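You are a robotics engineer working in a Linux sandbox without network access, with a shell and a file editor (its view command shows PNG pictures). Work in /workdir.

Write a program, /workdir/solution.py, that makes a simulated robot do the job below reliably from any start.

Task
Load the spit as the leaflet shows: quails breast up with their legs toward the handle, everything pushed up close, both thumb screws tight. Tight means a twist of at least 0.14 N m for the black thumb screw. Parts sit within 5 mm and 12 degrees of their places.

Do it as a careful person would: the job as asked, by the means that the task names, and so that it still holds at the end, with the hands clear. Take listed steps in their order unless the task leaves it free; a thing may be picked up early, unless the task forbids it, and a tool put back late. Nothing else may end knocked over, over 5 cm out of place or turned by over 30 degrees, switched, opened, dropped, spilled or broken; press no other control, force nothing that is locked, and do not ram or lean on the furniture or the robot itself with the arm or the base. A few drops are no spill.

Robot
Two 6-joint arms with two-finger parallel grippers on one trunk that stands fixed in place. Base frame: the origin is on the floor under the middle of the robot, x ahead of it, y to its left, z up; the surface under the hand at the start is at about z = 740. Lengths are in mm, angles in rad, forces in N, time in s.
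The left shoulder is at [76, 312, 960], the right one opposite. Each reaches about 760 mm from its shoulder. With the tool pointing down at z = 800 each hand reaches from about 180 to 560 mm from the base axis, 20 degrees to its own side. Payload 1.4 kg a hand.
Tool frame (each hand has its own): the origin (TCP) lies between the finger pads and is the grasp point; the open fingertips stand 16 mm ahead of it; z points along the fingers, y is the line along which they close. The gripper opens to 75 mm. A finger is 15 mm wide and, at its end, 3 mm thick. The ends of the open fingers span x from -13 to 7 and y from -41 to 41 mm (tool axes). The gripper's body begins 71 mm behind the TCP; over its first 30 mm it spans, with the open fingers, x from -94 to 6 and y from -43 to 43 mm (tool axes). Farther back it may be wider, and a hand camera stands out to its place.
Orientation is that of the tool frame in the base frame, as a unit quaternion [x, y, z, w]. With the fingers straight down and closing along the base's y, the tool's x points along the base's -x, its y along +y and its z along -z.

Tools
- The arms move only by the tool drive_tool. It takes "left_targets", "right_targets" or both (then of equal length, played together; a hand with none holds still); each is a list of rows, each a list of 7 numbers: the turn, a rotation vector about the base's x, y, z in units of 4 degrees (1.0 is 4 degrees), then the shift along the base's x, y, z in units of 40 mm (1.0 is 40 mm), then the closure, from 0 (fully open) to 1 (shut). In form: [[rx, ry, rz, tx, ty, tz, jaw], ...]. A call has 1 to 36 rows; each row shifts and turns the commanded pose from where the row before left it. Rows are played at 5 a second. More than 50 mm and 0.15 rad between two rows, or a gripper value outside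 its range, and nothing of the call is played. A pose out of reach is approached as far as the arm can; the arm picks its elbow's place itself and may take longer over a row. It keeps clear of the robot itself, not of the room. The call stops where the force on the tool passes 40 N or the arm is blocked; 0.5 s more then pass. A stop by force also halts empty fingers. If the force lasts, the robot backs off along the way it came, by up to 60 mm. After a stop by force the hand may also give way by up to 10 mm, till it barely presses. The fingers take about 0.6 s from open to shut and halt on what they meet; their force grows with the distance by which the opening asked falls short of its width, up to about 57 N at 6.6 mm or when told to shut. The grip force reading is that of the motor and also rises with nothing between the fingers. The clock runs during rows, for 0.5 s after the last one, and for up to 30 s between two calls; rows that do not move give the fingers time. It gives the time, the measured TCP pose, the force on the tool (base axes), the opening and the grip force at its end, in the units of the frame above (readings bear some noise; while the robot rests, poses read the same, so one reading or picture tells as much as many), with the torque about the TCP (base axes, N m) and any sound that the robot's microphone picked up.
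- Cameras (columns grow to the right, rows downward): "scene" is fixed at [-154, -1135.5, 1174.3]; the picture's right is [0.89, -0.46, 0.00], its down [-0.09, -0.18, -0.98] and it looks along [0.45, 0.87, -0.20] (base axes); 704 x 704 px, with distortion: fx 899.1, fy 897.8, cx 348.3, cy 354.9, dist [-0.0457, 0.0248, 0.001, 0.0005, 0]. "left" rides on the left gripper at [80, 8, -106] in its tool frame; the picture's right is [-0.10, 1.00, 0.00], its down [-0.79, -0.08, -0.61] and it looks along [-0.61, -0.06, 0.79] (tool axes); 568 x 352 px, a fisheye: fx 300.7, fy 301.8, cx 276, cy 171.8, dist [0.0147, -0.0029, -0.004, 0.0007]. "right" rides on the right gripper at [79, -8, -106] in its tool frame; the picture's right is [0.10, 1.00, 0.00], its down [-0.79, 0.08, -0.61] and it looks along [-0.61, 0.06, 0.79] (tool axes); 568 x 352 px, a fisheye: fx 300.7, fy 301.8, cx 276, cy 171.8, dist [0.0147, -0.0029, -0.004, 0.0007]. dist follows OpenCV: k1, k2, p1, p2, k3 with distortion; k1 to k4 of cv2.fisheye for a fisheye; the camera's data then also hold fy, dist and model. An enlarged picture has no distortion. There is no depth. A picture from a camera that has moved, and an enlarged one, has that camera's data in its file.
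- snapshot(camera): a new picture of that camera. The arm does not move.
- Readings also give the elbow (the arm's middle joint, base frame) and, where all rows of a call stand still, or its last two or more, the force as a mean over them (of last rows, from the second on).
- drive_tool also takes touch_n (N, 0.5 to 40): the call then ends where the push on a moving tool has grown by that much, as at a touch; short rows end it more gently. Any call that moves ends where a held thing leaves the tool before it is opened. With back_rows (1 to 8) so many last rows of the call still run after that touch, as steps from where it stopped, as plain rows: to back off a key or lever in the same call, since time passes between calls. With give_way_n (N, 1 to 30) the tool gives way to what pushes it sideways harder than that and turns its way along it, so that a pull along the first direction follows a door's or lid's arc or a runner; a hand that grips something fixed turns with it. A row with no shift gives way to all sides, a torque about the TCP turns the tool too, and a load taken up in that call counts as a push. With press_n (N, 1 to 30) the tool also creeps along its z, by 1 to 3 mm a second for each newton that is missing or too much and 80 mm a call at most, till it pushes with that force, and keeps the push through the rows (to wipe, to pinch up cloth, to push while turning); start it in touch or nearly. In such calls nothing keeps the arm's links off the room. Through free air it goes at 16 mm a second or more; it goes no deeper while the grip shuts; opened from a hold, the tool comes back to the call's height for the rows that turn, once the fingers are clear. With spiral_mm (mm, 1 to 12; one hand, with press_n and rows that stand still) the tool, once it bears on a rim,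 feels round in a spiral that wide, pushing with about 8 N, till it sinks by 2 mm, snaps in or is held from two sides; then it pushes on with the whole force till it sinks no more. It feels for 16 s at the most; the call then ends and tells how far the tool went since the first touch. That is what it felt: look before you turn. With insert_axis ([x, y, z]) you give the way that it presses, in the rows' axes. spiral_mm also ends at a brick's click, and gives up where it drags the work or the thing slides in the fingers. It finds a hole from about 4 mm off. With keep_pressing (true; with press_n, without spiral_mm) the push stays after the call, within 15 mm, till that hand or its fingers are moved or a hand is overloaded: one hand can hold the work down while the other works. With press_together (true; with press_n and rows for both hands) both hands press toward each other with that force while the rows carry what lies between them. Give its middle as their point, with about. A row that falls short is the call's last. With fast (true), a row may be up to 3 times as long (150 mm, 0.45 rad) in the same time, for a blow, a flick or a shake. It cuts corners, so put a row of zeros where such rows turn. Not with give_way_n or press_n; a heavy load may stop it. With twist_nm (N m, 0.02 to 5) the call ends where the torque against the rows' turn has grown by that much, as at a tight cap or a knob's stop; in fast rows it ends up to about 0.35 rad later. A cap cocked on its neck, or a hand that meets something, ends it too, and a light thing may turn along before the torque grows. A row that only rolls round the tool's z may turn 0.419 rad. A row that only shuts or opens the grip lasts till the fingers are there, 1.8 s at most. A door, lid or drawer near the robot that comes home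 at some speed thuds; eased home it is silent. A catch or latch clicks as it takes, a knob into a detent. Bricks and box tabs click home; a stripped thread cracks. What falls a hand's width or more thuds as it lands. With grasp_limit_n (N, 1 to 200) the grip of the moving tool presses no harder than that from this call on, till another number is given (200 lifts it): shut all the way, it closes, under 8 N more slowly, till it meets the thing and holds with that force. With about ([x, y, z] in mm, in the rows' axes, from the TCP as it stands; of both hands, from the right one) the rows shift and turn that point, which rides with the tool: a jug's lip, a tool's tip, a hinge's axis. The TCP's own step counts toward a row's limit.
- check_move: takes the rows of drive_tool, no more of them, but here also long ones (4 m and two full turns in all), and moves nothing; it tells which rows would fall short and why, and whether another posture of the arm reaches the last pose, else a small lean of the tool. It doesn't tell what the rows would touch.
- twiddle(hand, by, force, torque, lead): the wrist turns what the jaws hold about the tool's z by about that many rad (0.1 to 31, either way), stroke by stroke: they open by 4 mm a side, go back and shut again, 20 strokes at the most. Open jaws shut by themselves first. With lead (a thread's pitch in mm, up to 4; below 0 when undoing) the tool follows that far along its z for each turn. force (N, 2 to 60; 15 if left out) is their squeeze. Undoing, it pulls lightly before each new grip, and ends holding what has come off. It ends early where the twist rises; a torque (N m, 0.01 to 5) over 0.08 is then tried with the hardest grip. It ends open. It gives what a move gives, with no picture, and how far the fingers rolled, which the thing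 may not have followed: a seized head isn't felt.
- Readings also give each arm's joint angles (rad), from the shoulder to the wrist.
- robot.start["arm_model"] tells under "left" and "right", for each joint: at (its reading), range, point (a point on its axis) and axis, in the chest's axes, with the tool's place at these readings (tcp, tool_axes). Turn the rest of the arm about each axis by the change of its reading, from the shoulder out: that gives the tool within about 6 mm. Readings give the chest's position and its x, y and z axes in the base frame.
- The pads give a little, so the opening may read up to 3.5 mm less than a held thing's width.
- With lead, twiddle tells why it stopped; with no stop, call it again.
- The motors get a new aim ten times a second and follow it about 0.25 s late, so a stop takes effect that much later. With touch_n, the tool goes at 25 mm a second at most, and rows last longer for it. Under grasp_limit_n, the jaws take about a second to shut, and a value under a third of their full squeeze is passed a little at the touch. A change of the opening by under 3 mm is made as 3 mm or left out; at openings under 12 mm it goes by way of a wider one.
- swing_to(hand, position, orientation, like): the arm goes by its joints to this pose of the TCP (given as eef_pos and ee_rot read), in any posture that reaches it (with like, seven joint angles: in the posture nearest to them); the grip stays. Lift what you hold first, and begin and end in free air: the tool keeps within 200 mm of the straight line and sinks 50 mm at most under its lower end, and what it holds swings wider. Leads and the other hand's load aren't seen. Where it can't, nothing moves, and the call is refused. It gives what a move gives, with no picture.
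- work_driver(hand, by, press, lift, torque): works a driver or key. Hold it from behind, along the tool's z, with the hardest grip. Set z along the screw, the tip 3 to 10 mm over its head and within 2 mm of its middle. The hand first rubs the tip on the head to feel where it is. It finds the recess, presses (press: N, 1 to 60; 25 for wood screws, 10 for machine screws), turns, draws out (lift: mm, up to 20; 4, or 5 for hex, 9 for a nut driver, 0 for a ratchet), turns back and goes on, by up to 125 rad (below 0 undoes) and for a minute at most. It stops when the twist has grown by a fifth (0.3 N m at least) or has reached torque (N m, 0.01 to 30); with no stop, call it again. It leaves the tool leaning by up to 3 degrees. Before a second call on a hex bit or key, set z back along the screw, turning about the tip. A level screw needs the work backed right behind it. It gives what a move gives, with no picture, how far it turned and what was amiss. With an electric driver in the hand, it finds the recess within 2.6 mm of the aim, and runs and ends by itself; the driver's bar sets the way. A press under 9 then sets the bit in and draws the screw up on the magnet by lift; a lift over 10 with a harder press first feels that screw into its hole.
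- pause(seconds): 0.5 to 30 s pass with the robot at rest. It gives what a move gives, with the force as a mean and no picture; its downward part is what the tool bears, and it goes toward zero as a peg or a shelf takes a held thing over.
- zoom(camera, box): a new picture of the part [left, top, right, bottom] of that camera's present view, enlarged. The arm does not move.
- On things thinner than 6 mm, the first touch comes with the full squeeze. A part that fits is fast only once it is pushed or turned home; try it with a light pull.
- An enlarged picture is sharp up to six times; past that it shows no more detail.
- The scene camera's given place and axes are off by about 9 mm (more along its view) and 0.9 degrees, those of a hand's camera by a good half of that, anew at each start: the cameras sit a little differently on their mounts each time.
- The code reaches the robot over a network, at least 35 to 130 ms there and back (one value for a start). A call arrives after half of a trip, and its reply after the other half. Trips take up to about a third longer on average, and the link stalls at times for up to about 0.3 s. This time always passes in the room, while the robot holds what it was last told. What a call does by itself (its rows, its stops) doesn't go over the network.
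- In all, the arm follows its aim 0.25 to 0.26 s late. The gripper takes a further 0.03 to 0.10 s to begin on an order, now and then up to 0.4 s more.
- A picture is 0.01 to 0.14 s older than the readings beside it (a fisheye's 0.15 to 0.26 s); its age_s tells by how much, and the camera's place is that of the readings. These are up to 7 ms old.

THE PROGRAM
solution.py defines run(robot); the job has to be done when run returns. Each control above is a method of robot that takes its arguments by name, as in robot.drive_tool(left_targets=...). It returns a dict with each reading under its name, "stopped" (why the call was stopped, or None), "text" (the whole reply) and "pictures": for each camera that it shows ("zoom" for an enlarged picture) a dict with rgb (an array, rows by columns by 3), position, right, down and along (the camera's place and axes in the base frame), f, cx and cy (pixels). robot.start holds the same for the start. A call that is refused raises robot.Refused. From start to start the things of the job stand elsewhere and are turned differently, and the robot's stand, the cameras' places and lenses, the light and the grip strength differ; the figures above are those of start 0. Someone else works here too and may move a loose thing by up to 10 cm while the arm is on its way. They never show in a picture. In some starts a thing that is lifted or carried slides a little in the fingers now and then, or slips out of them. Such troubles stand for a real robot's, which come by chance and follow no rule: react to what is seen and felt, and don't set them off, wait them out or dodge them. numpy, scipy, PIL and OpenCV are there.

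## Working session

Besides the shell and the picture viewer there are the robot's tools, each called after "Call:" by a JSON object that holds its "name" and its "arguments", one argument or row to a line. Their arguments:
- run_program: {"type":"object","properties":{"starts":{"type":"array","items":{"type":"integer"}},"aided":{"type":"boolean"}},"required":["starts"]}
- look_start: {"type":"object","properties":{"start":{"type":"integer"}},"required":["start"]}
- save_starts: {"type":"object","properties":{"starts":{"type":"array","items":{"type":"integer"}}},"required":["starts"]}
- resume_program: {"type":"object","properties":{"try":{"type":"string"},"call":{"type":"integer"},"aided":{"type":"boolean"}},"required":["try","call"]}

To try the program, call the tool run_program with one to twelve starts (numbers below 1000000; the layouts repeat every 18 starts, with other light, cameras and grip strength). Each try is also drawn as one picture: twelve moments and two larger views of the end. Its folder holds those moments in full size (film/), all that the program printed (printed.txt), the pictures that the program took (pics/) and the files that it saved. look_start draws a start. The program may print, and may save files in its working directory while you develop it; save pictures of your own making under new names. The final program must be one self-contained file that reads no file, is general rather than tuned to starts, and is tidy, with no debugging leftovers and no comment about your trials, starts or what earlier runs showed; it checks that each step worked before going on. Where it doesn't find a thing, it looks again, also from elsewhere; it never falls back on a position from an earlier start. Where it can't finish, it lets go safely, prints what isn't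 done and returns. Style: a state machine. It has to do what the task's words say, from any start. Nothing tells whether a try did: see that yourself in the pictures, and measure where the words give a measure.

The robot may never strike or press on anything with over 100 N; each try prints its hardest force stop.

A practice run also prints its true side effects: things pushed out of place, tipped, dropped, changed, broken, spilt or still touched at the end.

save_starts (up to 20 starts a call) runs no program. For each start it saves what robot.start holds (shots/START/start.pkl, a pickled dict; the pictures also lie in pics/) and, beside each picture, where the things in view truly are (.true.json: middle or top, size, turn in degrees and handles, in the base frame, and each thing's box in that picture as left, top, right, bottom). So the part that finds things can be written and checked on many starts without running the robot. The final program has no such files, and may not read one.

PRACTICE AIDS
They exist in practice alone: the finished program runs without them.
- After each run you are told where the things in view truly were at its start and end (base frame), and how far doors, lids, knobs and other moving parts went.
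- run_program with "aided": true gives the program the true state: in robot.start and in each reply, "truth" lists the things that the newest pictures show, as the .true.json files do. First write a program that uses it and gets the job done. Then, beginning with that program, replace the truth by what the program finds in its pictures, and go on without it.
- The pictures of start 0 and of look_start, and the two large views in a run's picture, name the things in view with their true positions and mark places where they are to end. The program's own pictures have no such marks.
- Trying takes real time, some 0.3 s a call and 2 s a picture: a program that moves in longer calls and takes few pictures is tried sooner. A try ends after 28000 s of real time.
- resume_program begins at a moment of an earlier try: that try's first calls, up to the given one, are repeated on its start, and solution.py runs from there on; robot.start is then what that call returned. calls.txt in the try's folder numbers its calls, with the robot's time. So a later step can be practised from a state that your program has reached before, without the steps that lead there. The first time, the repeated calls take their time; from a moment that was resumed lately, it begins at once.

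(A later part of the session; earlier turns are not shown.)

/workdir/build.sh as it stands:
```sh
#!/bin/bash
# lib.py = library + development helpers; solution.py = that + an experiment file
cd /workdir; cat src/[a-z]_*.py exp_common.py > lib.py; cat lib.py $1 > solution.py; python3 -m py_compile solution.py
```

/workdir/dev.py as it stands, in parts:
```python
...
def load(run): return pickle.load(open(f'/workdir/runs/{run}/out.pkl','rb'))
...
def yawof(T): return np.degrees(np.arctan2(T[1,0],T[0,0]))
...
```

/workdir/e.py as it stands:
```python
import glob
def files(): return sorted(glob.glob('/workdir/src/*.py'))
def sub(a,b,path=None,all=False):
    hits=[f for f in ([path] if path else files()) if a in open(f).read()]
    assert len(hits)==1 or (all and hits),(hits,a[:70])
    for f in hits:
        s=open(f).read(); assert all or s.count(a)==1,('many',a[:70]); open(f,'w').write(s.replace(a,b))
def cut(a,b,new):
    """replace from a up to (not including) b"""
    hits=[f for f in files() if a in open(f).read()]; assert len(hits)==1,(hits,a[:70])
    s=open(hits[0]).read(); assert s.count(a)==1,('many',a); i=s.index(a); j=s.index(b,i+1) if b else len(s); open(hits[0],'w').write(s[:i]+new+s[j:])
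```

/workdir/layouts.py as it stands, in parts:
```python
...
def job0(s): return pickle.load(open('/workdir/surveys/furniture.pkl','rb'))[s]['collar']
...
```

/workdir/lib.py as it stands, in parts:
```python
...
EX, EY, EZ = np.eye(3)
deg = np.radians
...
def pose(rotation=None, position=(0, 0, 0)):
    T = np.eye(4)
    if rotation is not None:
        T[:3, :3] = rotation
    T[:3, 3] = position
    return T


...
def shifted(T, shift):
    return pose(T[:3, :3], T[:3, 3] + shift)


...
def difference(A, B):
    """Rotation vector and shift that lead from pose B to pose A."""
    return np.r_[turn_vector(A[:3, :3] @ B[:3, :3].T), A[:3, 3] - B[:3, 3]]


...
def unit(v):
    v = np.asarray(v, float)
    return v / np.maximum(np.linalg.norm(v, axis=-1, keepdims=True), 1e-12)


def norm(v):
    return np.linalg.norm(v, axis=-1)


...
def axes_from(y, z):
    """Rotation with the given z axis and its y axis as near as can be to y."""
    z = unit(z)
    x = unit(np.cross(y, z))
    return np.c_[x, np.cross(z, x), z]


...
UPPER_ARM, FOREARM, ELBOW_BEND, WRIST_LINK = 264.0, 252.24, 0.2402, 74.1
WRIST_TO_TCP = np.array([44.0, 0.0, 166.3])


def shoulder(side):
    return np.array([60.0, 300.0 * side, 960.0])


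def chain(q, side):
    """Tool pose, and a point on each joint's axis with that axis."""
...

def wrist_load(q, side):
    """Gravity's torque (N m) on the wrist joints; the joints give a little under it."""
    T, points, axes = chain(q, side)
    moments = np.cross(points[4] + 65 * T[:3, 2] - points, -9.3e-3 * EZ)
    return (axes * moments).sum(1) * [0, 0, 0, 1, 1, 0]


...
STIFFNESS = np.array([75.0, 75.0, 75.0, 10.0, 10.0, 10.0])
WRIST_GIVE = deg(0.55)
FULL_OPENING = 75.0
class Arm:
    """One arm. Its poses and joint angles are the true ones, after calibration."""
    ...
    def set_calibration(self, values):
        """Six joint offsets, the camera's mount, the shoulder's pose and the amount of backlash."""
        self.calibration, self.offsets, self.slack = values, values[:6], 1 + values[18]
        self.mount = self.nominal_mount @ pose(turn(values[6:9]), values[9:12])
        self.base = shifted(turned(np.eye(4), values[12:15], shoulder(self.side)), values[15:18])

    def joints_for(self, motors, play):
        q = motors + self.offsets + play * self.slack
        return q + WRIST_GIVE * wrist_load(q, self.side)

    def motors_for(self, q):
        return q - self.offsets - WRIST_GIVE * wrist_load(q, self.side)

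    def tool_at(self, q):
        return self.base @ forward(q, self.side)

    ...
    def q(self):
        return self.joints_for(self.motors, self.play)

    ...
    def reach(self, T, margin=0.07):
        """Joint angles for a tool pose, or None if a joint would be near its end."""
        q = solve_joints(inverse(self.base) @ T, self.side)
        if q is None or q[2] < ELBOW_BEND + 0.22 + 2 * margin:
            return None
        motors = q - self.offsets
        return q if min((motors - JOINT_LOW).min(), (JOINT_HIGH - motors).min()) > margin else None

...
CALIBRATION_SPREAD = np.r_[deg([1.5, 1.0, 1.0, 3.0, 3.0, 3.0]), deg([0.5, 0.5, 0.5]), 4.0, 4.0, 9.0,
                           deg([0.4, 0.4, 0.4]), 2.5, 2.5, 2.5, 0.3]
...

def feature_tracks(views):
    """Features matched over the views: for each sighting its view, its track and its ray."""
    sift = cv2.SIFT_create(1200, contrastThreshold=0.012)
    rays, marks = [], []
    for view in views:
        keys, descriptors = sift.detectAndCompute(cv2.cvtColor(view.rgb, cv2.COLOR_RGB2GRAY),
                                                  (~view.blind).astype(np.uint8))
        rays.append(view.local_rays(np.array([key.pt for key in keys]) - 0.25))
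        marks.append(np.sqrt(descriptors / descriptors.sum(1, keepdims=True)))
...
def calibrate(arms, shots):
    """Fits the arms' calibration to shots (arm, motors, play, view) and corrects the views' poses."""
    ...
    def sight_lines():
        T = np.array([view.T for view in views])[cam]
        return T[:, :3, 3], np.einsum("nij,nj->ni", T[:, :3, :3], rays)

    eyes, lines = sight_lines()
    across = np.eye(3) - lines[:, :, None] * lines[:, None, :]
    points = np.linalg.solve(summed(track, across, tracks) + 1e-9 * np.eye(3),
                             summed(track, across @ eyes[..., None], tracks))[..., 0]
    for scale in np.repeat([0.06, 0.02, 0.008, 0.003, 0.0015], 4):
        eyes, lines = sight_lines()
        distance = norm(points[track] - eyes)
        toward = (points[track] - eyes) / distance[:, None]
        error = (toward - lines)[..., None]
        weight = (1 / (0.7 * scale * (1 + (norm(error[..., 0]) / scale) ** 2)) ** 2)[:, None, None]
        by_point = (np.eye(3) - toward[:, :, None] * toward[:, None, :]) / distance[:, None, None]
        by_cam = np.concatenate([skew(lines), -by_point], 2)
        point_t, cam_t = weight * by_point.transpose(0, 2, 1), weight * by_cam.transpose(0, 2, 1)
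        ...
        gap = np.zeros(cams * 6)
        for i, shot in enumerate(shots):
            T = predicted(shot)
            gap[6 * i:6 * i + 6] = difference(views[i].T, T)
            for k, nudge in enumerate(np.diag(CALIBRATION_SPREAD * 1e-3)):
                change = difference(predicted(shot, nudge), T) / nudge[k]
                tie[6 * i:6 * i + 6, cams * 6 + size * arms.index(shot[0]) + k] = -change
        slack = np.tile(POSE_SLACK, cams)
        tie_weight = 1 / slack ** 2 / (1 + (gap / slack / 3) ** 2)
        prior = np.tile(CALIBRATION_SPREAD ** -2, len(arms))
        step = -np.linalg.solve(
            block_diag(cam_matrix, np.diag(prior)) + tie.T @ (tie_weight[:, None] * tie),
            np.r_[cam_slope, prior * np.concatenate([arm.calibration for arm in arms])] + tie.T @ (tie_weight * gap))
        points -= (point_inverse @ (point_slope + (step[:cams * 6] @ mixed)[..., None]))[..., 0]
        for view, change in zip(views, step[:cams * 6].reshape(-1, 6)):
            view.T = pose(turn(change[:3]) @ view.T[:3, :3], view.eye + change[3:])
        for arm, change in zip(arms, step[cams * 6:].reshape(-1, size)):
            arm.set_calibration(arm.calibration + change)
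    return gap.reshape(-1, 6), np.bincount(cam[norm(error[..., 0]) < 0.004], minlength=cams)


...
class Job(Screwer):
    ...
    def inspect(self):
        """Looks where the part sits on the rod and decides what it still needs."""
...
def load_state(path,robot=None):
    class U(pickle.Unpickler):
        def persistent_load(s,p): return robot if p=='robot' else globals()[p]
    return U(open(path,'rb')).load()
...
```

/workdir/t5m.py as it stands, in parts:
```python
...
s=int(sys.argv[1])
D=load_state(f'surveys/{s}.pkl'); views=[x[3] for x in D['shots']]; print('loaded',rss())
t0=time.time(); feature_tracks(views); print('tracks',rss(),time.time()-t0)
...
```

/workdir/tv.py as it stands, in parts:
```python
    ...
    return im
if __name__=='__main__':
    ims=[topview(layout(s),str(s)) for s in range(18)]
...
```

```bash
cd /workdir; cat > t13.py <<'EOF'
# posterior covariance of the calibration, and how well the two arms agree
from layouts import *
import lib,inspect
src=inspect.getsource(lib.calibrate).replace("        points -= (point_inverse","        global COV,PTS; COV=np.linalg.inv(block_diag(cam_matrix, np.diag(prior)) + tie.T @ (tie_weight[:, None] * tie))[cams*6:,cams*6:]; PTS=points\n        points -= (point_inverse")
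exec(src)
for s in map(int,sys.argv[1:]):
    D=load_state(f'surveys/{s}.pkl'); shots=D['shots']; arms=list(dict.fromkeys(x[0] for x in shots))
    gap,n=calibrate(arms,shots)
    print(s,'pts',len(PTS),'gap rms',gap[:,:3].std(0)*57.3*10,gap[:,3:].std(0)*10,'(x10)')
    sd=np.sqrt(np.diag(COV)); k=np.r_[[57.3]*9,[1]*3,[57.3]*3,[1]*4]
    for i,a in enumerate(arms): print('  ',np.round(a.calibration*k,2).tolist()); print('  sd',np.round(sd[19*i:19*i+19]*k,2).tolist())
    def J(a,q):
        T=a.tool_at(a.joints_for(q,0*q)); out=[]
        for nudge in np.diag(CALIBRATION_SPREAD*1e-3):
            b=copy.copy(a); b.set_calibration(a.calibration+nudge); out.append(difference(b.tool_at(b.joints_for(q,0*q)),T)[3:]/nudge.sum())
        return np.array(out).T
    for P,tl in (((520,0,820),.5),((450,0,760),.3)):
        Js=[]
        for a in arms:
            out=unit((np.array(P)-shoulder(a.side))*[1,1,0]); z=out*np.sin(tl)-EZ*np.cos(tl); q=a.reach(pose(axes_from(np.cross(EZ,out),z),P)); Js.append(J(a,q))
        M=np.c_[Js[0],-Js[1]]; print('  L-R sd',P,np.sqrt(np.diag(M@COV@M.T)))
EOF
python3 t13.py 5 11 7
```

```text
5 pts 1192 gap rms [0.8 1.3 1.2] [11.4  3.9  6.3] (x10)
   [-0.08, 1.12, 0.24, -5.17, 1.72, -2.13, 0.06, -0.01, -0.04, 2.43, -1.8, 1.32, -0.12, -0.11, 0.01, 0.19, -0.47, 0.49, -0.38]
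  sd [0.42, 0.13, 0.22, 0.23, 0.06, 0.48, 0.04, 0.29, 0.38, 1.05, 0.32, 0.48, 0.19, 0.19, 0.39, 1.77, 1.7, 1.98, 0.09]
   [0.12, 0.76, 0.12, -6.11, -0.97, -0.2, -0.22, 0.61, 0.47, 0.05, -4.95, 4.81, -0.06, 0.14, 0.01, -0.18, 0.49, -0.67, -0.3]
  sd [0.42, 0.14, 0.25, 0.25, 0.07, 0.48, 0.04, 0.29, 0.38, 1.05, 0.32, 0.47, 0.19, 0.2, 0.39, 1.83, 1.7, 2.0, 0.1]
  L-R sd (520, 0, 820) [0.8 0.8 0.8]
  L-R sd (450, 0, 760) [0.9 0.9 0.8]
11 pts 1001 gap rms [0.6 0.9 0.7] [2.4 1.7 2.4] (x10)
   [1.01, 1.32, 0.31, -1.1, 1.97, -2.87, -0.03, 0.4, 0.2, 4.9, -1.27, 1.15, -0.27, -0.28, -0.07, -0.41, -2.44, 1.73, -0.2]
  sd [0.42, 0.14, 0.22, 0.23, 0.06, 0.48, 0.04, 0.29, 0.38, 1.05, 0.33, 0.46, 0.2, 0.2, 0.39, 1.84, 1.71, 2.01, 0.09]
   [-0.43, 0.45, -0.14, 1.13, 0.14, -3.88, -0.23, 0.41, 0.05, 3.23, 0.77, 1.0, -0.2, 0.3, -0.03, 0.43, 2.45, -1.8, -0.06]
  sd [0.42, 0.13, 0.2, 0.22, 0.06, 0.48, 0.04, 0.29, 0.38, 1.03, 0.32, 0.44, 0.2, 0.2, 0.39, 1.84, 1.71, 2.01, 0.09]
  L-R sd (520, 0, 820) [0.8 0.8 0.8]
  L-R sd (450, 0, 760) [0.9 0.9 0.8]
7 pts 1079 gap rms [0.6 1.1 0.5] [2.7 2.4 2.3] (x10)
   [-0.73, 0.84, 0.17, 0.46, -2.75, 1.92, -0.18, 0.22, 0.04, 1.51, -0.99, 8.57, 0.18, 0.05, 0.05, 0.17, 4.33, -0.02, 0.0]
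  sd [0.43, 0.13, 0.21, 0.22, 0.06, 0.48, 0.04, 0.29, 0.38, 1.01, 0.3, 0.45, 0.2, 0.2, 0.39, 1.84, 1.7, 2.01, 0.1]
   [-0.11, 1.02, -0.25, -0.08, -1.71, -1.13, -0.27, -0.14, -0.23, 1.98, -5.09, -0.92, -0.18, -0.03, -0.01, -0.15, -4.33, -0.05, -0.07]
  sd [0.43, 0.14, 0.2, 0.21, 0.06, 0.48, 0.04, 0.29, 0.38, 1.08, 0.32, 0.44, 0.2, 0.2, 0.39, 1.88, 1.71, 2.03, 0.09]
  L-R sd (520, 0, 820) [0.7 0.8 0.7]
  L-R sd (450, 0, 760) [0.8 0.9 0.8]
```

```bash
cd /workdir; cat > t14.py <<'EOF'
# richer kinematic model: which extra terms are found consistently?
from layouts import *
import lib,inspect
def levers(q,side):
    T,p,ax=chain(q,side); out=np.array([np.cos(q[0]),-side*np.sin(q[0]),0]); r=lambda P:(P-p[0])@out
    hand=p[4]+65*T[:3,2]
    m=[((p[1]+p[2])/2,1.2),((p[2]+p[3])/2,1.0),((p[3]+p[4])/2,.45),(hand,.95)]
    return np.array([0,sum(k*(r(P)-r(p[1])) for P,k in m),sum(k*(r(P)-r(p[2])) for P,k in m[1:]),0,0,0])*9.8e-3
NAMES=['g1','g2','g3','g4','s0','s1','s2','s3','s4','s5']
EXTRA=np.r_[deg([.3,.3,.5,.5]),[.01]*6]
use=np.array([float(n in os.environ.get('U',' '.join(NAMES)).split()) for n in NAMES])
CALIBRATION_SPREAD=np.r_[lib.CALIBRATION_SPREAD,EXTRA*np.maximum(use,1e-3)]
def joints_for(self,motors,play):
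    e=self.calibration[19:]; q=motors+self.offsets+play*self.slack; w=wrist_load(q,self.side); l=levers(q,self.side)
    return q+WRIST_GIVE*w+np.r_[0,e[0]*l[1],e[1]*l[2],e[2]*w[3],e[3]*w[4],0]+e[4:10]*(motors-[0,.3,1.6,.9,1.57,0])
Arm.joints_for=joints_for
src=inspect.getsource(lib.calibrate).replace("        points -= (point_inverse","        global COV,RES; RES=(weight[:,0,0]*norm(error[...,0])**2).sum(); COV=np.linalg.inv(block_diag(cam_matrix, np.diag(prior)) + tie.T @ (tie_weight[:, None] * tie))[cams*6:,cams*6:]\n        points -= (point_inverse").replace("np.repeat([0.06, 0.02, 0.008, 0.003, 0.0015], 4)","[.003]*2+[.0015]*3").replace("feature_tracks(views)","TR")
exec(src)
k=np.r_[[57.3]*9,[1]*3,[57.3]*3,[1]*4,[57.3]*4,[100]*6]; A_=[]
if __name__=='__main__':
  for s in map(int,sys.argv[1:]):
    D=load_state(f'surveys/{s}.pkl'); shots=D['shots']; arms=list(dict.fromkeys(x[0] for x in shots))
    f=f'surveys/tracks{s}.pkl'
    if not os.path.exists(f): pickle.dump(feature_tracks([x[3] for x in shots]),open(f,'wb'))
    TR=pickle.load(open(f,'rb'))
    for a in arms: a.calibration=np.r_[a.calibration,np.zeros(10)]
    gap,n=calibrate(arms,shots); sd=np.sqrt(np.diag(COV))
    print(s,'gap',gap[:,:3].std(0)*573,gap[:,3:].std(0)*10)
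    for i,a in enumerate(arms): A_.append(a.calibration*k); print('   ',np.round(A_[-1][np.r_[0:6,18:29]],2).tolist())
  print('post sd',np.round((sd[:29]*k)[np.r_[0:6,18:29]],2).tolist())
  print('mean',np.round(np.mean(A_,0),2).tolist()); print('std ',np.round(np.std(A_,0),2).tolist())
EOF
time python3 t14.py 0 2 3 5 7 8 11 12 13 14
```

```text
0 gap [0.4 0.4 0.6] [2.1 2.4 1.9]
    [1.22, 0.33, 0.5, -4.22, 0.02, 0.5, -0.2, 0.06, -0.04, 0.01, 0.24, -0.13, -0.18, -0.09, 0.08, 0.11, 0.04]
    [-1.98, 0.3, 0.68, -0.09, -2.74, 0.37, -0.03, 0.08, -0.07, 0.08, -0.1, 0.04, -0.41, 0.09, 0.25, -0.23, -0.01]
2 gap [0.6 0.6 0.6] [2.5 2.1 2.4]
    [-0.43, -0.19, 0.09, -2.33, 0.7, 1.3, -0.07, 0.07, -0.03, -0.01, -0.02, -0.09, -0.1, 0.26, 0.2, 0.03, 0.09]
    [0.08, -0.04, 0.2, -3.86, -1.8, -4.67, -0.28, 0.07, -0.05, -0.32, 0.03, -0.16, -0.23, 0.12, -0.06, 0.1, 0.04]
3 gap [0.5 0.7 0.6] [11.6  2.5  1.8]
    [1.89, 0.09, 0.27, 1.66, 2.68, -1.6, 0.08, 0.05, 0.04, -0.22, -0.02, -0.02, -0.18, -0.2, -0.2, 0.01, 0.09]
    [-1.21, -0.34, -0.36, 4.84, -0.39, 2.59, -0.08, 0.07, 0.26, 0.07, -0.21, 0.25, -0.51, -0.42, 0.17, -0.46, 0.0]
5 gap [0.8 0.7 1.1] [10.6  3.9  5.1]
    [-0.07, 0.65, 0.93, -4.82, 1.71, -2.11, -0.28, 0.0, -0.11, -0.1, 0.19, -0.01, 0.57, -0.01, -0.05, 0.3, -0.04]
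    [0.1, 0.24, 0.61, -5.65, -0.98, -0.21, -0.18, 0.0, -0.11, 0.06, -0.04, -0.02, 0.83, 0.15, 0.31, 0.31, 0.01]
7 gap [0.6 0.5 0.4] [2.5 2.1 1.6]
    [-0.72, 0.14, 0.52, 0.62, -2.79, 1.9, 0.0, 0.05, -0.02, 0.17, -0.04, 0.02, -0.17, -0.29, -0.08, -0.38, 0.02]
    [-0.2, -0.06, 0.15, 0.2, -1.75, -1.18, -0.02, 0.08, -0.02, -0.04, -0.07, 0.02, -0.45, -0.24, -0.08, -0.14, 0.03]
8 gap [0.5 0.6 0.5] [2.5 2.1 2.4]
    [-1.29, 0.26, 0.16, 3.84, -1.91, 0.36, 0.05, 0.04, -0.01, -0.23, -0.11, 0.04, 0.02, -0.32, -0.55, -0.28, 0.0]
    [0.42, -0.07, 0.25, 1.14, -0.67, 0.85, -0.01, 0.07, 0.04, -0.16, -0.12, -0.08, -0.28, 0.06, 0.09, -0.27, 0.03]
11 gap [0.6 0.7 0.6] [2.3 1.3 1.9]
    [0.97, 0.37, 0.49, -0.8, 1.94, -2.88, -0.15, 0.07, -0.03, -0.09, -0.06, 0.15, -0.37, 0.08, -0.01, 0.23, 0.06]
    [-0.46, -0.28, -0.0, 1.37, 0.12, -3.91, -0.06, 0.08, -0.02, -0.1, -0.04, 0.02, -0.37, 0.13, -0.02, -0.11, -0.04]
12 gap [0.7 0.6 0.6] [2.1 2.1 2. ]
    [-1.83, 0.31, -0.08, 2.89, 0.87, -1.48, -0.01, 0.05, -0.0, -0.16, -0.09, 0.07, -0.16, -0.03, -0.29, -0.17, 0.04]
    [1.84, 0.14, -0.13, -3.17, -0.73, -2.03, -0.26, 0.05, 0.0, -0.11, -0.09, -0.14, -0.19, 0.06, 0.2, -0.19, 0.04]
13 gap [1.  0.7 1.3] [6.1 3.4 2.6]
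    [1.83, 0.15, 0.71, -5.57, 2.47, -3.5, -0.27, -0.02, 0.04, -0.09, 0.23, 0.14, 0.67, -0.45, -0.18, 0.26, -0.03]
    [-1.1, 0.32, 0.5, -0.88, 0.9, 0.19, -0.08, 0.07, 0.02, -0.08, -0.02, -0.13, -0.35, -0.08, -0.28, -0.3, 0.05]
14 gap [0.8 0.9 0.9] [11.4  1.9  3.3]
    [2.52, 0.65, 0.49, -6.02, 2.2, -0.73, -0.22, -0.03, -0.1, 0.01, 0.16, -0.08, 1.41, 0.1, 0.17, 0.17, -0.0]
    [-1.43, 0.25, 0.56, -1.83, 1.21, -1.61, -0.12, 0.04, 0.08, -0.21, 0.09, -0.17, -0.28, -0.33, -0.1, -0.07, 0.14]
post sd [0.42, 0.45, 0.63, 0.31, 0.06, 0.48, 0.1, 0.06, 0.12, 0.27, 0.43, 0.13, 0.69, 0.28, 0.4, 0.41, 0.05]
mean [0.01, 0.16, 0.33, -1.13, 0.05, -0.89, -0.17, 0.15, 0.08, 0.86, -0.58, 0.38, -0.06, 0.01, -0.03, 0.02, -0.01, -0.05, -0.11, 0.05, -0.01, -0.07, -0.0, -0.01, -0.04, -0.07, -0.02, -0.05, 0.03]
std  [1.3, 0.26, 0.32, 3.18, 1.67, 1.91, 0.31, 0.23, 0.23, 2.94, 2.73, 5.76, 0.18, 0.17, 0.09, 0.65, 1.81, 0.98, 0.11, 0.03, 0.08, 0.12, 0.12, 0.11, 0.49, 0.21, 0.21, 0.23, 0.04]
real	3m14.883s
user	3m19.177s
sys	0m4.937s
```

```bash
cd /workdir; cat > t15.py <<'EOF'
import os; os.environ['U']='g1 g2'
from t14 import *
import t14
for s in map(int,sys.argv[1:]):
    D=load_state(f'surveys/{s}.pkl'); shots=D['shots']; arms=list(dict.fromkeys(x[0] for x in shots))
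    t14.TR=pickle.load(open(f'surveys/tracks{s}.pkl','rb'))
    for a in arms: a.calibration=np.r_[a.calibration,np.zeros(10)]
    gap,n=calibrate(arms,shots)
    print(s,n.tolist())
    for i,g in enumerate(gap):
        if norm(g[3:])>.9 or norm(g[:3])>deg(.25): print('  ',i,shots[i][0].name,n[i],g[:3]*57.3,g[3:],np.round(shots[i][1],2).tolist())
    for a in arms: print('   ',np.round((a.calibration*k)[:21],2).tolist())
EOF
time python3 t15.py 3 5 13 14
```

```text
3 [74, 33, 3, 4, 134, 76, 119, 106, 3, 28, 248, 180, 161, 138, 88, 66, 12, 8, 134, 79, 12, 17, 116, 51, 41, 0, 157, 97, 68, 17, 198, 134, 216, 142, 106, 40]
   15 right 66 [-0.   0.1  0.2] [-6.9  0.4  0.1] [0.11, 0.78, 0.92, 1.19, 1.1, -0.5]
   33 right 142 [ 0.1 -0.   0.3] [-0.2  0.5 -0.1] [0.36, -0.31, 2.36, 0.44, 2.1, 0.79]
    [1.84, 0.13, 0.49, 1.74, 2.69, -1.62, -0.31, -0.07, -0.21, 4.79, 2.89, -6.97, -0.22, -0.11, -0.13, -0.84, 0.05, 0.77, 0.06, 0.05, -0.04]
    [-1.15, -0.15, -0.48, 5.33, -0.36, 2.61, 0.37, 0.07, -0.03, 4.24, 0.55, 3.92, -0.0, 0.12, -0.08, 0.89, -0.08, -0.84, -0.07, 0.06, 0.15]
5 [87, 72, 10, 12, 173, 137, 109, 179, 35, 107, 226, 233, 220, 196, 133, 146, 34, 0, 151, 185, 12, 36, 123, 131, 88, 68, 181, 144, 96, 101, 208, 216, 186, 210, 124, 71]
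   14 left 133 [0.1 0.1 0.4] [ 2.   1.4 -1.1] [0.11, 0.8, 0.89, 1.21, 1.09, -0.5]
   15 right 146 [0.1 0.2 0.3] [ 5.8  1.  -2.7] [0.1, 0.79, 0.92, 1.19, 1.1, -0.5]
   31 right 216 [-0.   0.1  0.1] [-1.1  0.2  0.2] [0.35, 0.5, 1.11, 1.29, 1.89, 0.89]
   32 left 186 [-0.   0.   0.3] [ 0.3  0.7 -0. ] [0.33, -0.31, 2.35, 0.45, 2.1, 0.8]
   33 right 210 [ 0.1 -0.  -0.2] [ 0.8 -0.5 -0.1] [0.34, -0.3, 2.35, 0.45, 2.11, 0.8]
    [-0.06, 0.32, 1.22, -4.88, 1.7, -2.11, 0.07, 0.01, -0.04, 2.7, -1.19, 1.0, -0.11, -0.11, 0.0, 0.07, -1.28, 0.73, -0.29, 0.05, -0.16]
    [0.07, -0.2, 0.97, -5.6, -1.01, -0.22, -0.19, 0.61, 0.47, -0.16, -4.2, 4.39, -0.12, 0.13, 0.01, -0.06, 1.33, -0.91, -0.21, 0.06, -0.16]
13 [24, 60, 11, 13, 207, 175, 187, 133, 105, 17, 212, 253, 116, 186, 131, 98, 62, 35, 143, 147, 90, 12, 122, 68, 29, 29, 155, 181, 146, 58, 194, 152, 188, 198, 60, 81]
   14 left 131 [0.2 0.3 0.5] [ 3.5  1.4 -1. ] [0.1, 0.8, 0.9, 1.19, 1.1, -0.5]
   16 left 62 [0.3 0.2 0.5] [ 0.5  0.3 -0.2] [-0.41, 0.8, 0.89, 1.4, 1.7, -1.7]
   28 left 146 [-0.2 -0.1 -0.1] [-0.2 -0.6  0.1] [0.4, 0.7, 1.11, 1.4, 1.9, -0.3]
   32 left 188 [0.  0.1 0.3] [ 0.2  0.4 -0.3] [0.33, -0.31, 2.35, 0.45, 2.1, 0.8]
    [1.88, -0.17, 0.77, -5.48, 2.48, -3.51, 0.55, 0.3, 0.19, 3.67, 1.89, -11.27, -0.23, 0.19, -0.13, -0.7, -2.42, 0.7, -0.27, 0.06, -0.04]
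    [-1.17, 0.44, 0.36, -0.94, 0.9, 0.19, -0.05, 0.56, 0.47, -0.64, -2.25, 1.5, 0.02, -0.17, -0.08, 0.64, 2.36, -0.78, -0.04, 0.04, 0.05]
14 [72, 85, 22, 6, 166, 135, 158, 124, 50, 32, 211, 204, 175, 163, 98, 88, 36, 16, 164, 143, 59, 36, 153, 74, 60, 31, 183, 152, 81, 37, 204, 199, 202, 191, 85, 71]
   14 left 98 [0.2 0.2 0.3] [ 6.7 -0.3 -1.3] [0.1, 0.8, 0.89, 1.21, 1.1, -0.5]
   28 left 81 [-0.1  0.  -0. ] [ 2.7 -0.2 -0.3] [0.4, 0.7, 1.1, 1.4, 1.9, -0.3]
   32 left 202 [-0.   0.   0.4] [ 0.5  0.5 -0.1] [0.34, -0.3, 2.35, 0.45, 2.11, 0.81]
    [2.51, -0.11, 0.97, -5.94, 2.2, -0.72, -0.18, 0.29, 0.33, -1.89, 0.66, -6.6, -0.27, 0.34, -0.18, -1.11, -0.96, 1.31, -0.24, 0.08, -0.21]
    [-1.44, 0.14, 0.97, -1.64, 1.23, -1.62, -0.52, -0.19, -0.42, 5.16, -2.77, 5.83, -0.12, -0.3, -0.1, 1.06, 0.89, -1.51, -0.12, 0.05, -0.05]
real	0m15.089s
user	0m14.847s
sys	0m0.192s
```

```bash
cd /workdir; cp -r src old/src_ctx8; python3 - <<'EOF'
from e import *
cut('def wrist_load(q, side):','\n\n# -----','''def gravity_load(q, side):
    """The torque (N m) that the arm's own weight puts on each joint."""
    T, points, axes = chain(q, side)
    centres = np.r_[(points[1:4] + points[2:5]) / 2, [points[4] + 65 * T[:3, 2]]]
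    levers = (centres[:, :2] - points[:, None, :2]) * BORNE[..., None]
    return (axes[:, 1::-1] * [1, -1] * levers.sum(1)).sum(1) * 9.8e-3
''')
sub('''WRIST_TO_TCP = np.array([44.0, 0.0, 166.3])
''','''WRIST_TO_TCP = np.array([44.0, 0.0, 166.3])
BORNE = np.array([1.2, 1.0, 0.45, 0.95]) * (np.arange(4) >= np.array([[4], [0], [1], [2], [3], [4]]))  # kg on each joint
''')
sub('WRIST_GIVE = deg(0.55)','GIVE = deg([0.0, 0.07, 0.045, 0.5, 0.55, 0.0])')
sub('return q + WRIST_GIVE * wrist_load(q, self.side)','return q + GIVE * gravity_load(q, self.side)')
sub('return q - self.offsets - WRIST_GIVE * wrist_load(q, self.side)','return q - self.offsets - GIVE * gravity_load(q - GIVE * gravity_load(q, self.side), self.side)')
sub('tie_weight = 1 / slack ** 2 / (1 + (gap / slack / 3) ** 2)','tie_weight = 1 / slack ** 2 / (1 + (gap / slack / (2500 * scale)) ** 2)')
EOF
./build.sh exp9.py; cat > t15.py <<'EOF'
from layouts import *
import lib
print(gravity_load(np.array([.3,.8,.9,1.,1.2,.3]),1).round(2).tolist(),gravity_load(np.array([.3,0,1.9,1.,1.2,.3]),-1).round(2).tolist())
k=np.r_[[57.3]*9,[1]*3,[57.3]*3,[1]*4]; A_=[]
for s in map(int,sys.argv[1:]):
    D=load_state(f'surveys/{s}.pkl'); shots=D['shots']; arms=list(dict.fromkeys(x[0] for x in shots))
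    for a in arms: a.set_calibration(np.zeros(19))
    for a,m,p,v in shots: v.T=a.tool_at(a.joints_for(m,p))@a.mount
    t0=time.time(); gap,n=calibrate(arms,shots)
    print(s,n.sum(),'gap',gap[:,:3].std(0)*573,gap[:,3:].std(0)*10,'%.0fs'%(time.time()-t0))
    for i,g in enumerate(gap):
        if norm(g[3:])>.9 or norm(g[:3])>deg(.25): print('  ',i,shots[i][0].name,n[i],g[:3]*57.3,g[3:],np.round(shots[i][1],2).tolist())
    for a in arms: print('   ',np.round((a.calibration*k),2).tolist())
EOF
time python3 t15.py 3 5 13 14 7
```

```text
Traceback (most recent call last):
  File "<stdin>", line 2, in <module>
  File "/workdir/e.py", line 11, in cut
    s=open(hits[0]).read(); assert s.count(a)==1,('many',a); i=s.index(a); j=s.index(b,i+1) if b else len(s); open(hits[0],'w').write(s[:i]+new+s[j:])
                                                                             ~~~~~~~^^^^^^^
ValueError: substring not found
Traceback (most recent call last):
  File "/workdir/t15.py", line 3, in <module>
    print(gravity_load(np.array([.3,.8,.9,1.,1.2,.3]),1).round(2).tolist(),gravity_load(np.array([.3,0,1.9,1.,1.2,.3]),-1).round(2).tolist())
          ^^^^^^^^^^^^
NameError: name 'gravity_load' is not defined

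real	0m0.557s
user	0m0.505s
sys	0m0.044s
```

```bash
cd /workdir; python3 - <<'EOF'
from e import *
cut('def wrist_load(q, side):',None,'''def gravity_load(q, side):
    """The torque (N m) that the arm's own weight puts on each joint."""
    T, points, axes = chain(q, side)
    centres = np.r_[(points[1:4] + points[2:5]) / 2, [points[4] + 65 * T[:3, 2]]]
    levers = (centres[:, :2] - points[:, None, :2]) * BORNE[..., None]
    return (axes[:, 1::-1] * [1, -1] * levers.sum(1)).sum(1) * 9.8e-3
''')
sub('''WRIST_TO_TCP = np.array([44.0, 0.0, 166.3])
''','''WRIST_TO_TCP = np.array([44.0, 0.0, 166.3])
BORNE = np.array([1.2, 1.0, 0.45, 0.95]) * (np.arange(4) >= np.array([[4], [0], [1], [2], [3], [4]]))  # kg on each joint
''')
sub('WRIST_GIVE = deg(0.55)','GIVE = deg([0.0, 0.07, 0.045, 0.5, 0.55, 0.0])')
sub('return q + WRIST_GIVE * wrist_load(q, self.side)','return q + GIVE * gravity_load(q, self.side)')
sub('return q - self.offsets - WRIST_GIVE * wrist_load(q, self.side)','return q - self.offsets - GIVE * gravity_load(q - GIVE * gravity_load(q, self.side), self.side)')
sub('tie_weight = 1 / slack ** 2 / (1 + (gap / slack / 3) ** 2)','tie_weight = 1 / slack ** 2 / (1 + (gap / slack / (2500 * scale)) ** 2)')
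EOF
./build.sh exp9.py; time python3 t15.py 3 5 13 14 7
```

```text
[0.0, 10.84, 5.27, 0.61, 0.2, 0.0] [0.0, 5.02, 5.02, 0.34, 0.21, 0.0]
3 3303 gap [0.5 0.8 0.9] [7.5 2.6 2.3] 20s
   15 right 76 [0.  0.2 0.4] [-4.4  0.5 -0.1] [0.11, 0.78, 0.92, 1.19, 1.1, -0.5]
   33 right 165 [0.1 0.1 0.3] [-0.2  0.3 -0.3] [0.36, -0.31, 2.36, 0.44, 2.1, 0.79]
    [1.84, -0.06, 0.05, 1.84, 2.67, -1.64, -0.31, -0.07, -0.2, 4.75, 3.0, -6.94, -0.27, -0.14, -0.13, -1.02, 0.08, 1.19, 0.05]
    [-1.15, -0.36, -0.07, 5.6, -0.32, 2.63, 0.36, 0.08, -0.03, 4.31, 0.83, 2.99, -0.04, 0.12, -0.08, 1.06, 0.03, -1.14, -0.09]
5 4518 gap [0.8 0.9 1.1] [9.2 4.4 4.6] 21s
   6 left 108 [ 0.  -0.1 -0.1] [-0.5 -0.5  0.6] [-0.35, 0.55, 1.41, 1.0, 1.05, 0.8]
   10 left 227 [ 0.  -0.1  0. ] [0.6 0.3 0.8] [-0.1, -0.1, 2.14, 0.36, 1.2, 0.5]
   14 left 135 [0.1 0.1 0.4] [ 1.6  1.8 -0.9] [0.11, 0.8, 0.89, 1.21, 1.09, -0.5]
   15 right 145 [0.  0.2 0.2] [ 4.7  0.9 -2. ] [0.1, 0.79, 0.92, 1.19, 1.1, -0.5]
   30 left 213 [ 0. -0. -0.] [-0.6 -0.6  0.4] [0.35, 0.51, 1.1, 1.3, 1.91, 0.9]
   31 right 215 [0.  0.1 0.2] [-1.5  0.1  0.2] [0.35, 0.5, 1.11, 1.29, 1.89, 0.89]
   33 right 218 [ 0.1 -0.1 -0.2] [ 1.  -0.2  0.1] [0.34, -0.3, 2.35, 0.45, 2.11, 0.8]
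    [-0.1, 0.1, 0.32, -4.94, 1.67, -2.11, 0.09, 0.01, -0.03, 2.62, -1.21, 1.75, -0.05, -0.11, 0.01, 0.09, -1.54, 0.53, -0.31]
    [0.13, -0.23, 0.17, -5.85, -1.04, -0.18, -0.19, 0.6, 0.47, -0.14, -4.51, 5.35, -0.11, 0.12, 0.01, -0.17, 1.55, -0.68, -0.23]
13 4227 gap [0.9 0.8 1.2] [5.5 3.8 2.9] 21s
   4 left 210 [-0.  -0.1 -0. ] [ 0.2 -0.5  0.9] [-0.35, 0.3, 1.86, 0.3, 1.3, 0.6]
   14 left 141 [0.2 0.2 0.5] [ 2.8  1.5 -0.9] [0.1, 0.8, 0.9, 1.19, 1.1, -0.5]
   16 left 63 [0.2 0.1 0.4] [ 0.6  0.5 -0.4] [-0.41, 0.8, 0.89, 1.4, 1.7, -1.7]
   28 left 150 [-0.2 -0.1 -0. ] [-0.4 -0.9  0. ] [0.4, 0.7, 1.11, 1.4, 1.9, -0.3]
   32 left 194 [-0.   0.1  0.3] [ 0.2  0.4 -0.2] [0.33, -0.31, 2.35, 0.45, 2.1, 0.8]
    [1.87, -0.16, 0.45, -5.67, 2.46, -3.51, 0.54, 0.31, 0.2, 3.64, 1.94, -11.24, -0.29, 0.17, -0.13, -1.25, -2.56, 1.37, -0.31]
    [-1.18, -0.01, 0.41, -0.73, 0.87, 0.2, -0.04, 0.55, 0.46, -0.56, -1.81, 1.19, -0.08, -0.17, -0.08, 1.15, 2.77, -1.39, -0.03]
14 4197 gap [0.9 1.  1.2] [4.9 2.  3.4] 21s
   14 left 94 [0.3 0.2 0.6] [ 1.7 -0.3 -0.9] [0.1, 0.8, 0.89, 1.21, 1.1, -0.5]
   28 left 85 [-0.   0.1 -0.1] [ 1.5  0.  -0.5] [0.4, 0.7, 1.1, 1.4, 1.9, -0.3]
   30 left 205 [-0.  -0.1 -0.1] [-1.1 -0.5  0.5] [0.35, 0.5, 1.1, 1.29, 1.89, 0.9]
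   32 left 209 [-0.1 -0.1  0.3] [0.4 0.3 0.2] [0.34, -0.3, 2.35, 0.45, 2.11, 0.81]
    [2.49, -0.04, 0.02, -6.31, 2.22, -0.77, -0.18, 0.28, 0.33, -1.91, 0.46, -5.42, -0.39, 0.35, -0.18, -1.37, -1.23, 2.31, -0.3]
    [-1.46, -0.12, 0.6, -1.64, 1.21, -1.61, -0.51, -0.21, -0.44, 5.26, -2.66, 6.36, -0.22, -0.34, -0.1, 1.36, 1.39, -2.34, -0.09]
7 4030 gap [0.6 0.6 0.5] [2.6 2.3 1.8] 24s
    [-0.77, -0.11, -0.04, 0.9, -2.81, 1.9, -0.15, 0.24, 0.06, 1.53, -0.38, 8.62, 0.2, 0.06, 0.05, 0.19, 3.44, 0.04, 0.07]
    [-0.17, 0.12, -0.47, 0.36, -1.77, -1.18, -0.23, -0.16, -0.24, 2.01, -4.36, -0.98, -0.22, -0.06, -0.01, -0.2, -3.46, -0.04, -0.02]
real	1m47.166s
user	1m49.148s
sys	0m2.538s
```

```bash
cd /workdir; cat > t16.py <<'EOF'
from layouts import *
for s in range(18):
    J=load_state(f'surveys/job{s}.pkl'); D=load_state(f'surveys/{s}.pkl'); arms=list(dict.fromkeys(x[0] for x in D['shots']))
    print(s,(J.rod.place-job0(s)),'yaw %.1f'%(yawof(J.rod.T)+90),[np.round(a.calibration[:6]*57.3,1).tolist() for a in arms])
EOF
python3 t16.py; python3 -c "
import json
for s in (5,8): print(str(json.load(open(f'/workdir/shots/{s}/'+[f for f in __import__('os').listdir(f'/workdir/shots/{s}') if 'scene' in f and 'true' in f][0])))[:1500]) if any('true' in f for f in __import__('os').listdir(f'/workdir/shots/{s}')) else print(__import__('os').listdir(f'/workdir/shots/{s}/pics'))"
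```

```text
0 [14.6 -9.4  2.3] yaw -1.3 [[1.2, 1.1, 0.1, -4.4, 0.1, 0.5], [-2.0, 1.1, 0.2, -0.2, -2.7, 0.4]]
1 [-6.   1.1  2. ] yaw -0.3 [[0.2, 1.0, 0.1, 0.4, -0.0, -5.2], [-0.9, 0.8, 0.2, 1.3, -2.3, -2.9]]
2 [10.2  6.7  0.1] yaw 0.9 [[-0.4, 0.5, 0.1, -2.6, 0.7, 1.3], [0.1, 0.7, 0.1, -4.3, -1.8, -4.7]]
3 [-11.   -5.6   1.5] yaw -1.1 [[1.9, 1.0, 0.2, 1.3, 2.7, -1.6], [-1.1, 0.5, 0.3, 5.1, -0.2, 2.7]]
4 [-5.6  9.1  1.6] yaw 0.8 [[-0.6, 1.4, -0.1, 0.6, 0.4, -1.4], [1.0, 0.9, -0.2, -1.2, 1.0, 2.6]]
5 [18.5  7.2  1.4] yaw 0.4 [[-0.1, 1.1, 0.3, -5.2, 1.7, -2.1], [0.2, 0.8, 0.2, -6.2, -1.0, -0.2]]
6 [9.2 1.4 1.4] yaw -0.1 [[0.7, 1.1, 0.1, -2.8, 1.7, -2.5], [-0.7, 0.3, 0.0, -1.9, -1.3, 1.3]]
7 [-5.3  1.8  0.9] yaw 0.3 [[-0.7, 0.9, 0.2, 0.4, -2.7, 1.9], [-0.1, 1.0, -0.2, -0.1, -1.7, -1.1]]
8 [-15.    7.2   0.9] yaw 0.6 [[-1.2, 0.9, -0.1, 3.5, -1.8, 0.4], [0.4, 0.6, 0.3, 0.9, -0.6, 0.9]]
9 [-3.1  6.6  0.5] yaw 1.3 [[-1.0, 0.7, 0.7, 0.3, -0.5, 1.9], [0.9, 0.6, 0.0, -1.5, 0.4, -1.7]]
10 [-11.4  -7.1   1.3] yaw -0.6 [[0.2, 1.1, 0.4, 1.5, -1.0, 2.3], [0.2, 0.7, -0.3, 4.1, 2.9, -0.5]]
11 [-0.1 -3.3  1.8] yaw -0.6 [[1.0, 1.3, 0.3, -1.1, 2.0, -2.9], [-0.4, 0.5, -0.1, 1.1, 0.1, -3.9]]
12 [-11.9  24.9   1. ] yaw 2.3 [[-1.8, 0.9, -0.1, 2.6, 0.9, -1.5], [1.8, 0.7, -0.2, -3.3, -0.7, -2.0]]
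13 [ 19.6 -10.4   1. ] yaw -1.8 [[1.9, 0.8, 0.5, -6.0, 2.5, -3.5], [-1.2, 1.0, 0.6, -1.2, 0.9, 0.2]]
14 [ 21.7 -18.1   1.3] yaw -1.8 [[2.5, 1.0, -0.1, -6.5, 2.3, -0.7], [-1.4, 0.8, 0.7, -2.0, 1.3, -1.6]]
15 [-10.7   9.7   1.7] yaw 1.0 [[-1.1, 0.9, 0.7, 0.9, -1.0, 0.8], [0.8, 1.1, 0.5, -1.6, -1.1, 3.0]]
16 [-4.4  9.2  0.6] yaw 1.2 [[-1.1, 1.1, -0.1, 1.0, -0.5, 3.0], [1.5, 0.9, -0.0, -2.4, 1.5, 0.4]]
17 [0.2 2.1 1.4] yaw 0.2 [[-0.1, 1.3, 0.4, -1.2, 0.7, 0.9], [0.4, 1.0, -0.5, -0.9, 0.6, -2.6]]
['000_scene.png', '000_left.json', '000_left.png', '000_scene.json', '000_scene.true.json', '000_right.true.json', '000_right.png', '000_left.true.json', '000_right.json']
['000_scene.png', '000_left.json', '000_left.png', '000_scene.json', '000_scene.true.json', '000_right.true.json', '000_right.png', '000_left.true.json', '000_right.json']
```

```bash
cd /workdir; cat > t17.py <<'EOF'
# link offsets: which go with the joint offsets?
from layouts import *
import lib,inspect
NAMES=['rad','acr','L1','L2','L3','P3','L4','P4']
use=np.array([float(n in os.environ.get('U',' '.join(NAMES)).split()) for n in NAMES])
CALIBRATION_SPREAD=np.r_[lib.CALIBRATION_SPREAD,20*np.maximum(use,1e-3)]
CALIBRATION_SPREAD[15:17]=float(os.environ.get('B',20))
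def tool_at(self,q):
    T,p,ax=chain(q,self.side); e=self.calibration[19:]; out=unit(p[1]-p[0]); l3=unit(p[4]-p[3]); sw=ax[4]*self.side; z=T[:3,2]
    return self.base@shifted(T,e@np.array([out,ax[1],unit(p[2]-p[1]),unit(p[3]-p[2]),l3,sw,z*0,np.cross(z,sw)]))
Arm.tool_at=tool_at
src=inspect.getsource(lib.calibrate).replace("        points -= (point_inverse","        global COV; COV=np.linalg.inv(block_diag(cam_matrix, np.diag(prior)) + tie.T @ (tie_weight[:, None] * tie))[cams*6:,cams*6:]\n        points -= (point_inverse").replace("np.repeat([0.06, 0.02, 0.008, 0.003, 0.0015], 4)","[.008]*2+[.003]*3+[.0015]*3").replace("feature_tracks(views)","TR")
exec(src)
k=np.r_[[57.3]*9,[1]*3,[57.3]*3,[1]*4,[1]*8]; sel=np.r_[0:6,9:12,15:27]
if __name__=='__main__':
  for s in map(int,sys.argv[1:]):
    D=load_state(f'surveys/{s}.pkl'); shots=D['shots']; arms=list(dict.fromkeys(x[0] for x in shots))
    TR=pickle.load(open(f'surveys/tracks{s}.pkl','rb'))
    for a in arms: a.calibration=np.r_[a.calibration,np.zeros(8)]
    gap,n=calibrate(arms,shots); sd=np.sqrt(np.diag(COV))
    print(s,'gap',gap[:,:3].std(0)*573,gap[:,3:].std(0)*10,n.sum())
    for i,a in enumerate(arms): v=(a.calibration*k); print('   ',v[:6],v[9:12],v[15:19],v[19:])
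  v=sd[:27]*k; print('sd ',v[:6],v[9:12],v[15:19],v[19:],NAMES)
EOF
time python3 t17.py 5 3 14 13 12 7
```

```text
5 gap [0.7 0.8 1.1] [7.8 3.8 4.2] 4530
    [-0.1 -0.1  0.7 -5.1  1.7 -2.2] [2.9 1.  0.5] [ 9.4 -4.   0.8 -0.3] [-2.5 -0.1 -2.7 -3.2  3.6  1.8  0.  -0.1]
    [-0.  -0.3  0.5 -6.1 -1.  -0.3] [-0.2 -2.6  4.9] [ 7.7  6.5 -0.9 -0.2] [-0.5  0.3 -1.8 -3.3  1.5  0.1  0.   0.4]
3 gap [0.5 0.7 0.8] [5.9 2.6 1.7] 3174
    [ 1.2 -0.3  0.5  1.7  2.7 -1.7] [ 4.8  2.7 -6.7] [-1.7 -6.4  0.9  0.1] [ 4.8 -0.4 -0.3 -2.3  0.2 -0.6  0.   0. ]
    [-0.5 -0.2 -0.1  5.4 -0.4  2.7] [4.5 0.  3.8] [ 6.  -7.  -0.9 -0.1] [ 6.2 -0.7 -2.  -1.  -2.2 -3.6  0.   0. ]
14 gap [0.8 0.9 1. ] [6.3 2.1 3.2] 4015
    [ 1.9 -0.2  0.4 -6.5  2.2 -0.8] [-1.9  1.6 -6.4] [  0.9 -11.7   1.7  -0.3] [-4.   1.4  2.2 -1.1  4.2  1.8  0.  -0.2]
    [-0.9 -0.4  1.  -1.8  1.2 -1.6] [ 5.2 -1.6  5.5] [10.2 -4.1 -1.8 -0.1] [ 2.  -0.6 -2.  -2.9  1.3  0.1  0.  -0.1]
13 gap [0.9 0.8 1.2] [4.2 3.5 2.2] 4139
    [ 1.4 -0.5  1.1 -6.   2.5 -3.6] [  3.8   2.5 -12. ] [-0.2 -8.9  1.4 -0.3] [ 2.8  0.   0.6 -3.4  3.1 -0.1  0.   0.3]
    [-0.8 -0.2  0.9 -1.   0.9  0.1] [-0.7 -1.8  1.3] [ 5.8 -2.8 -1.5 -0. ] [ 2.9  0.6 -1.5 -1.3 -0.4 -0.1  0.  -0.4]
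12 gap [0.8 0.8 0.6] [2.  2.1 1.9] 3432
    [-1.2 -0.3  0.2  2.8  0.9 -1.5] [-2.6  2.4  1.5] [ 3.1  7.4 -1.1  0. ] [ 2.3 -0.4  0.6  0.9  0.1  0.1  0.   0.5]
    [ 1.2 -0.4 -0.  -3.1 -0.7 -2.1] [-1.7  1.3 -0.4] [-6.1  5.9  1.1 -0.3] [ 4.1 -0.3  1.  -0.7  1.  -0.7  0.  -0.4]
7 gap [0.6 0.6 0.5] [2.4 2.  1.6] 3898
    [-0.6 -0.1  0.1  0.7 -2.8  1.9] [1.5 0.4 8.8] [ 6.6  3.3 -0.   0.1] [-0.6  0.2 -2.6 -1.  -0.4  0.4  0.   0.1]
    [-0.3  0.1 -0.2  0.2 -1.7 -1.2] [ 2.  -3.1 -1. ] [ 4.8  0.4 -0.  -0. ] [ 0.7  0.  -2.4 -2.1 -0.1 -0.6  0.  -0.2]
sd  [0.5 0.2 0.3 0.3 0.1 0.5] [1.  1.  0.6] [5.8 5.8 2.1 0.1] [ 2.   0.6  1.8  2.1  1.1  1.  20.   0.6] ['rad', 'acr', 'L1', 'L2', 'L3', 'P3', 'L4', 'P4']
real	0m31.509s
user	0m31.297s
sys	0m0.152s
```

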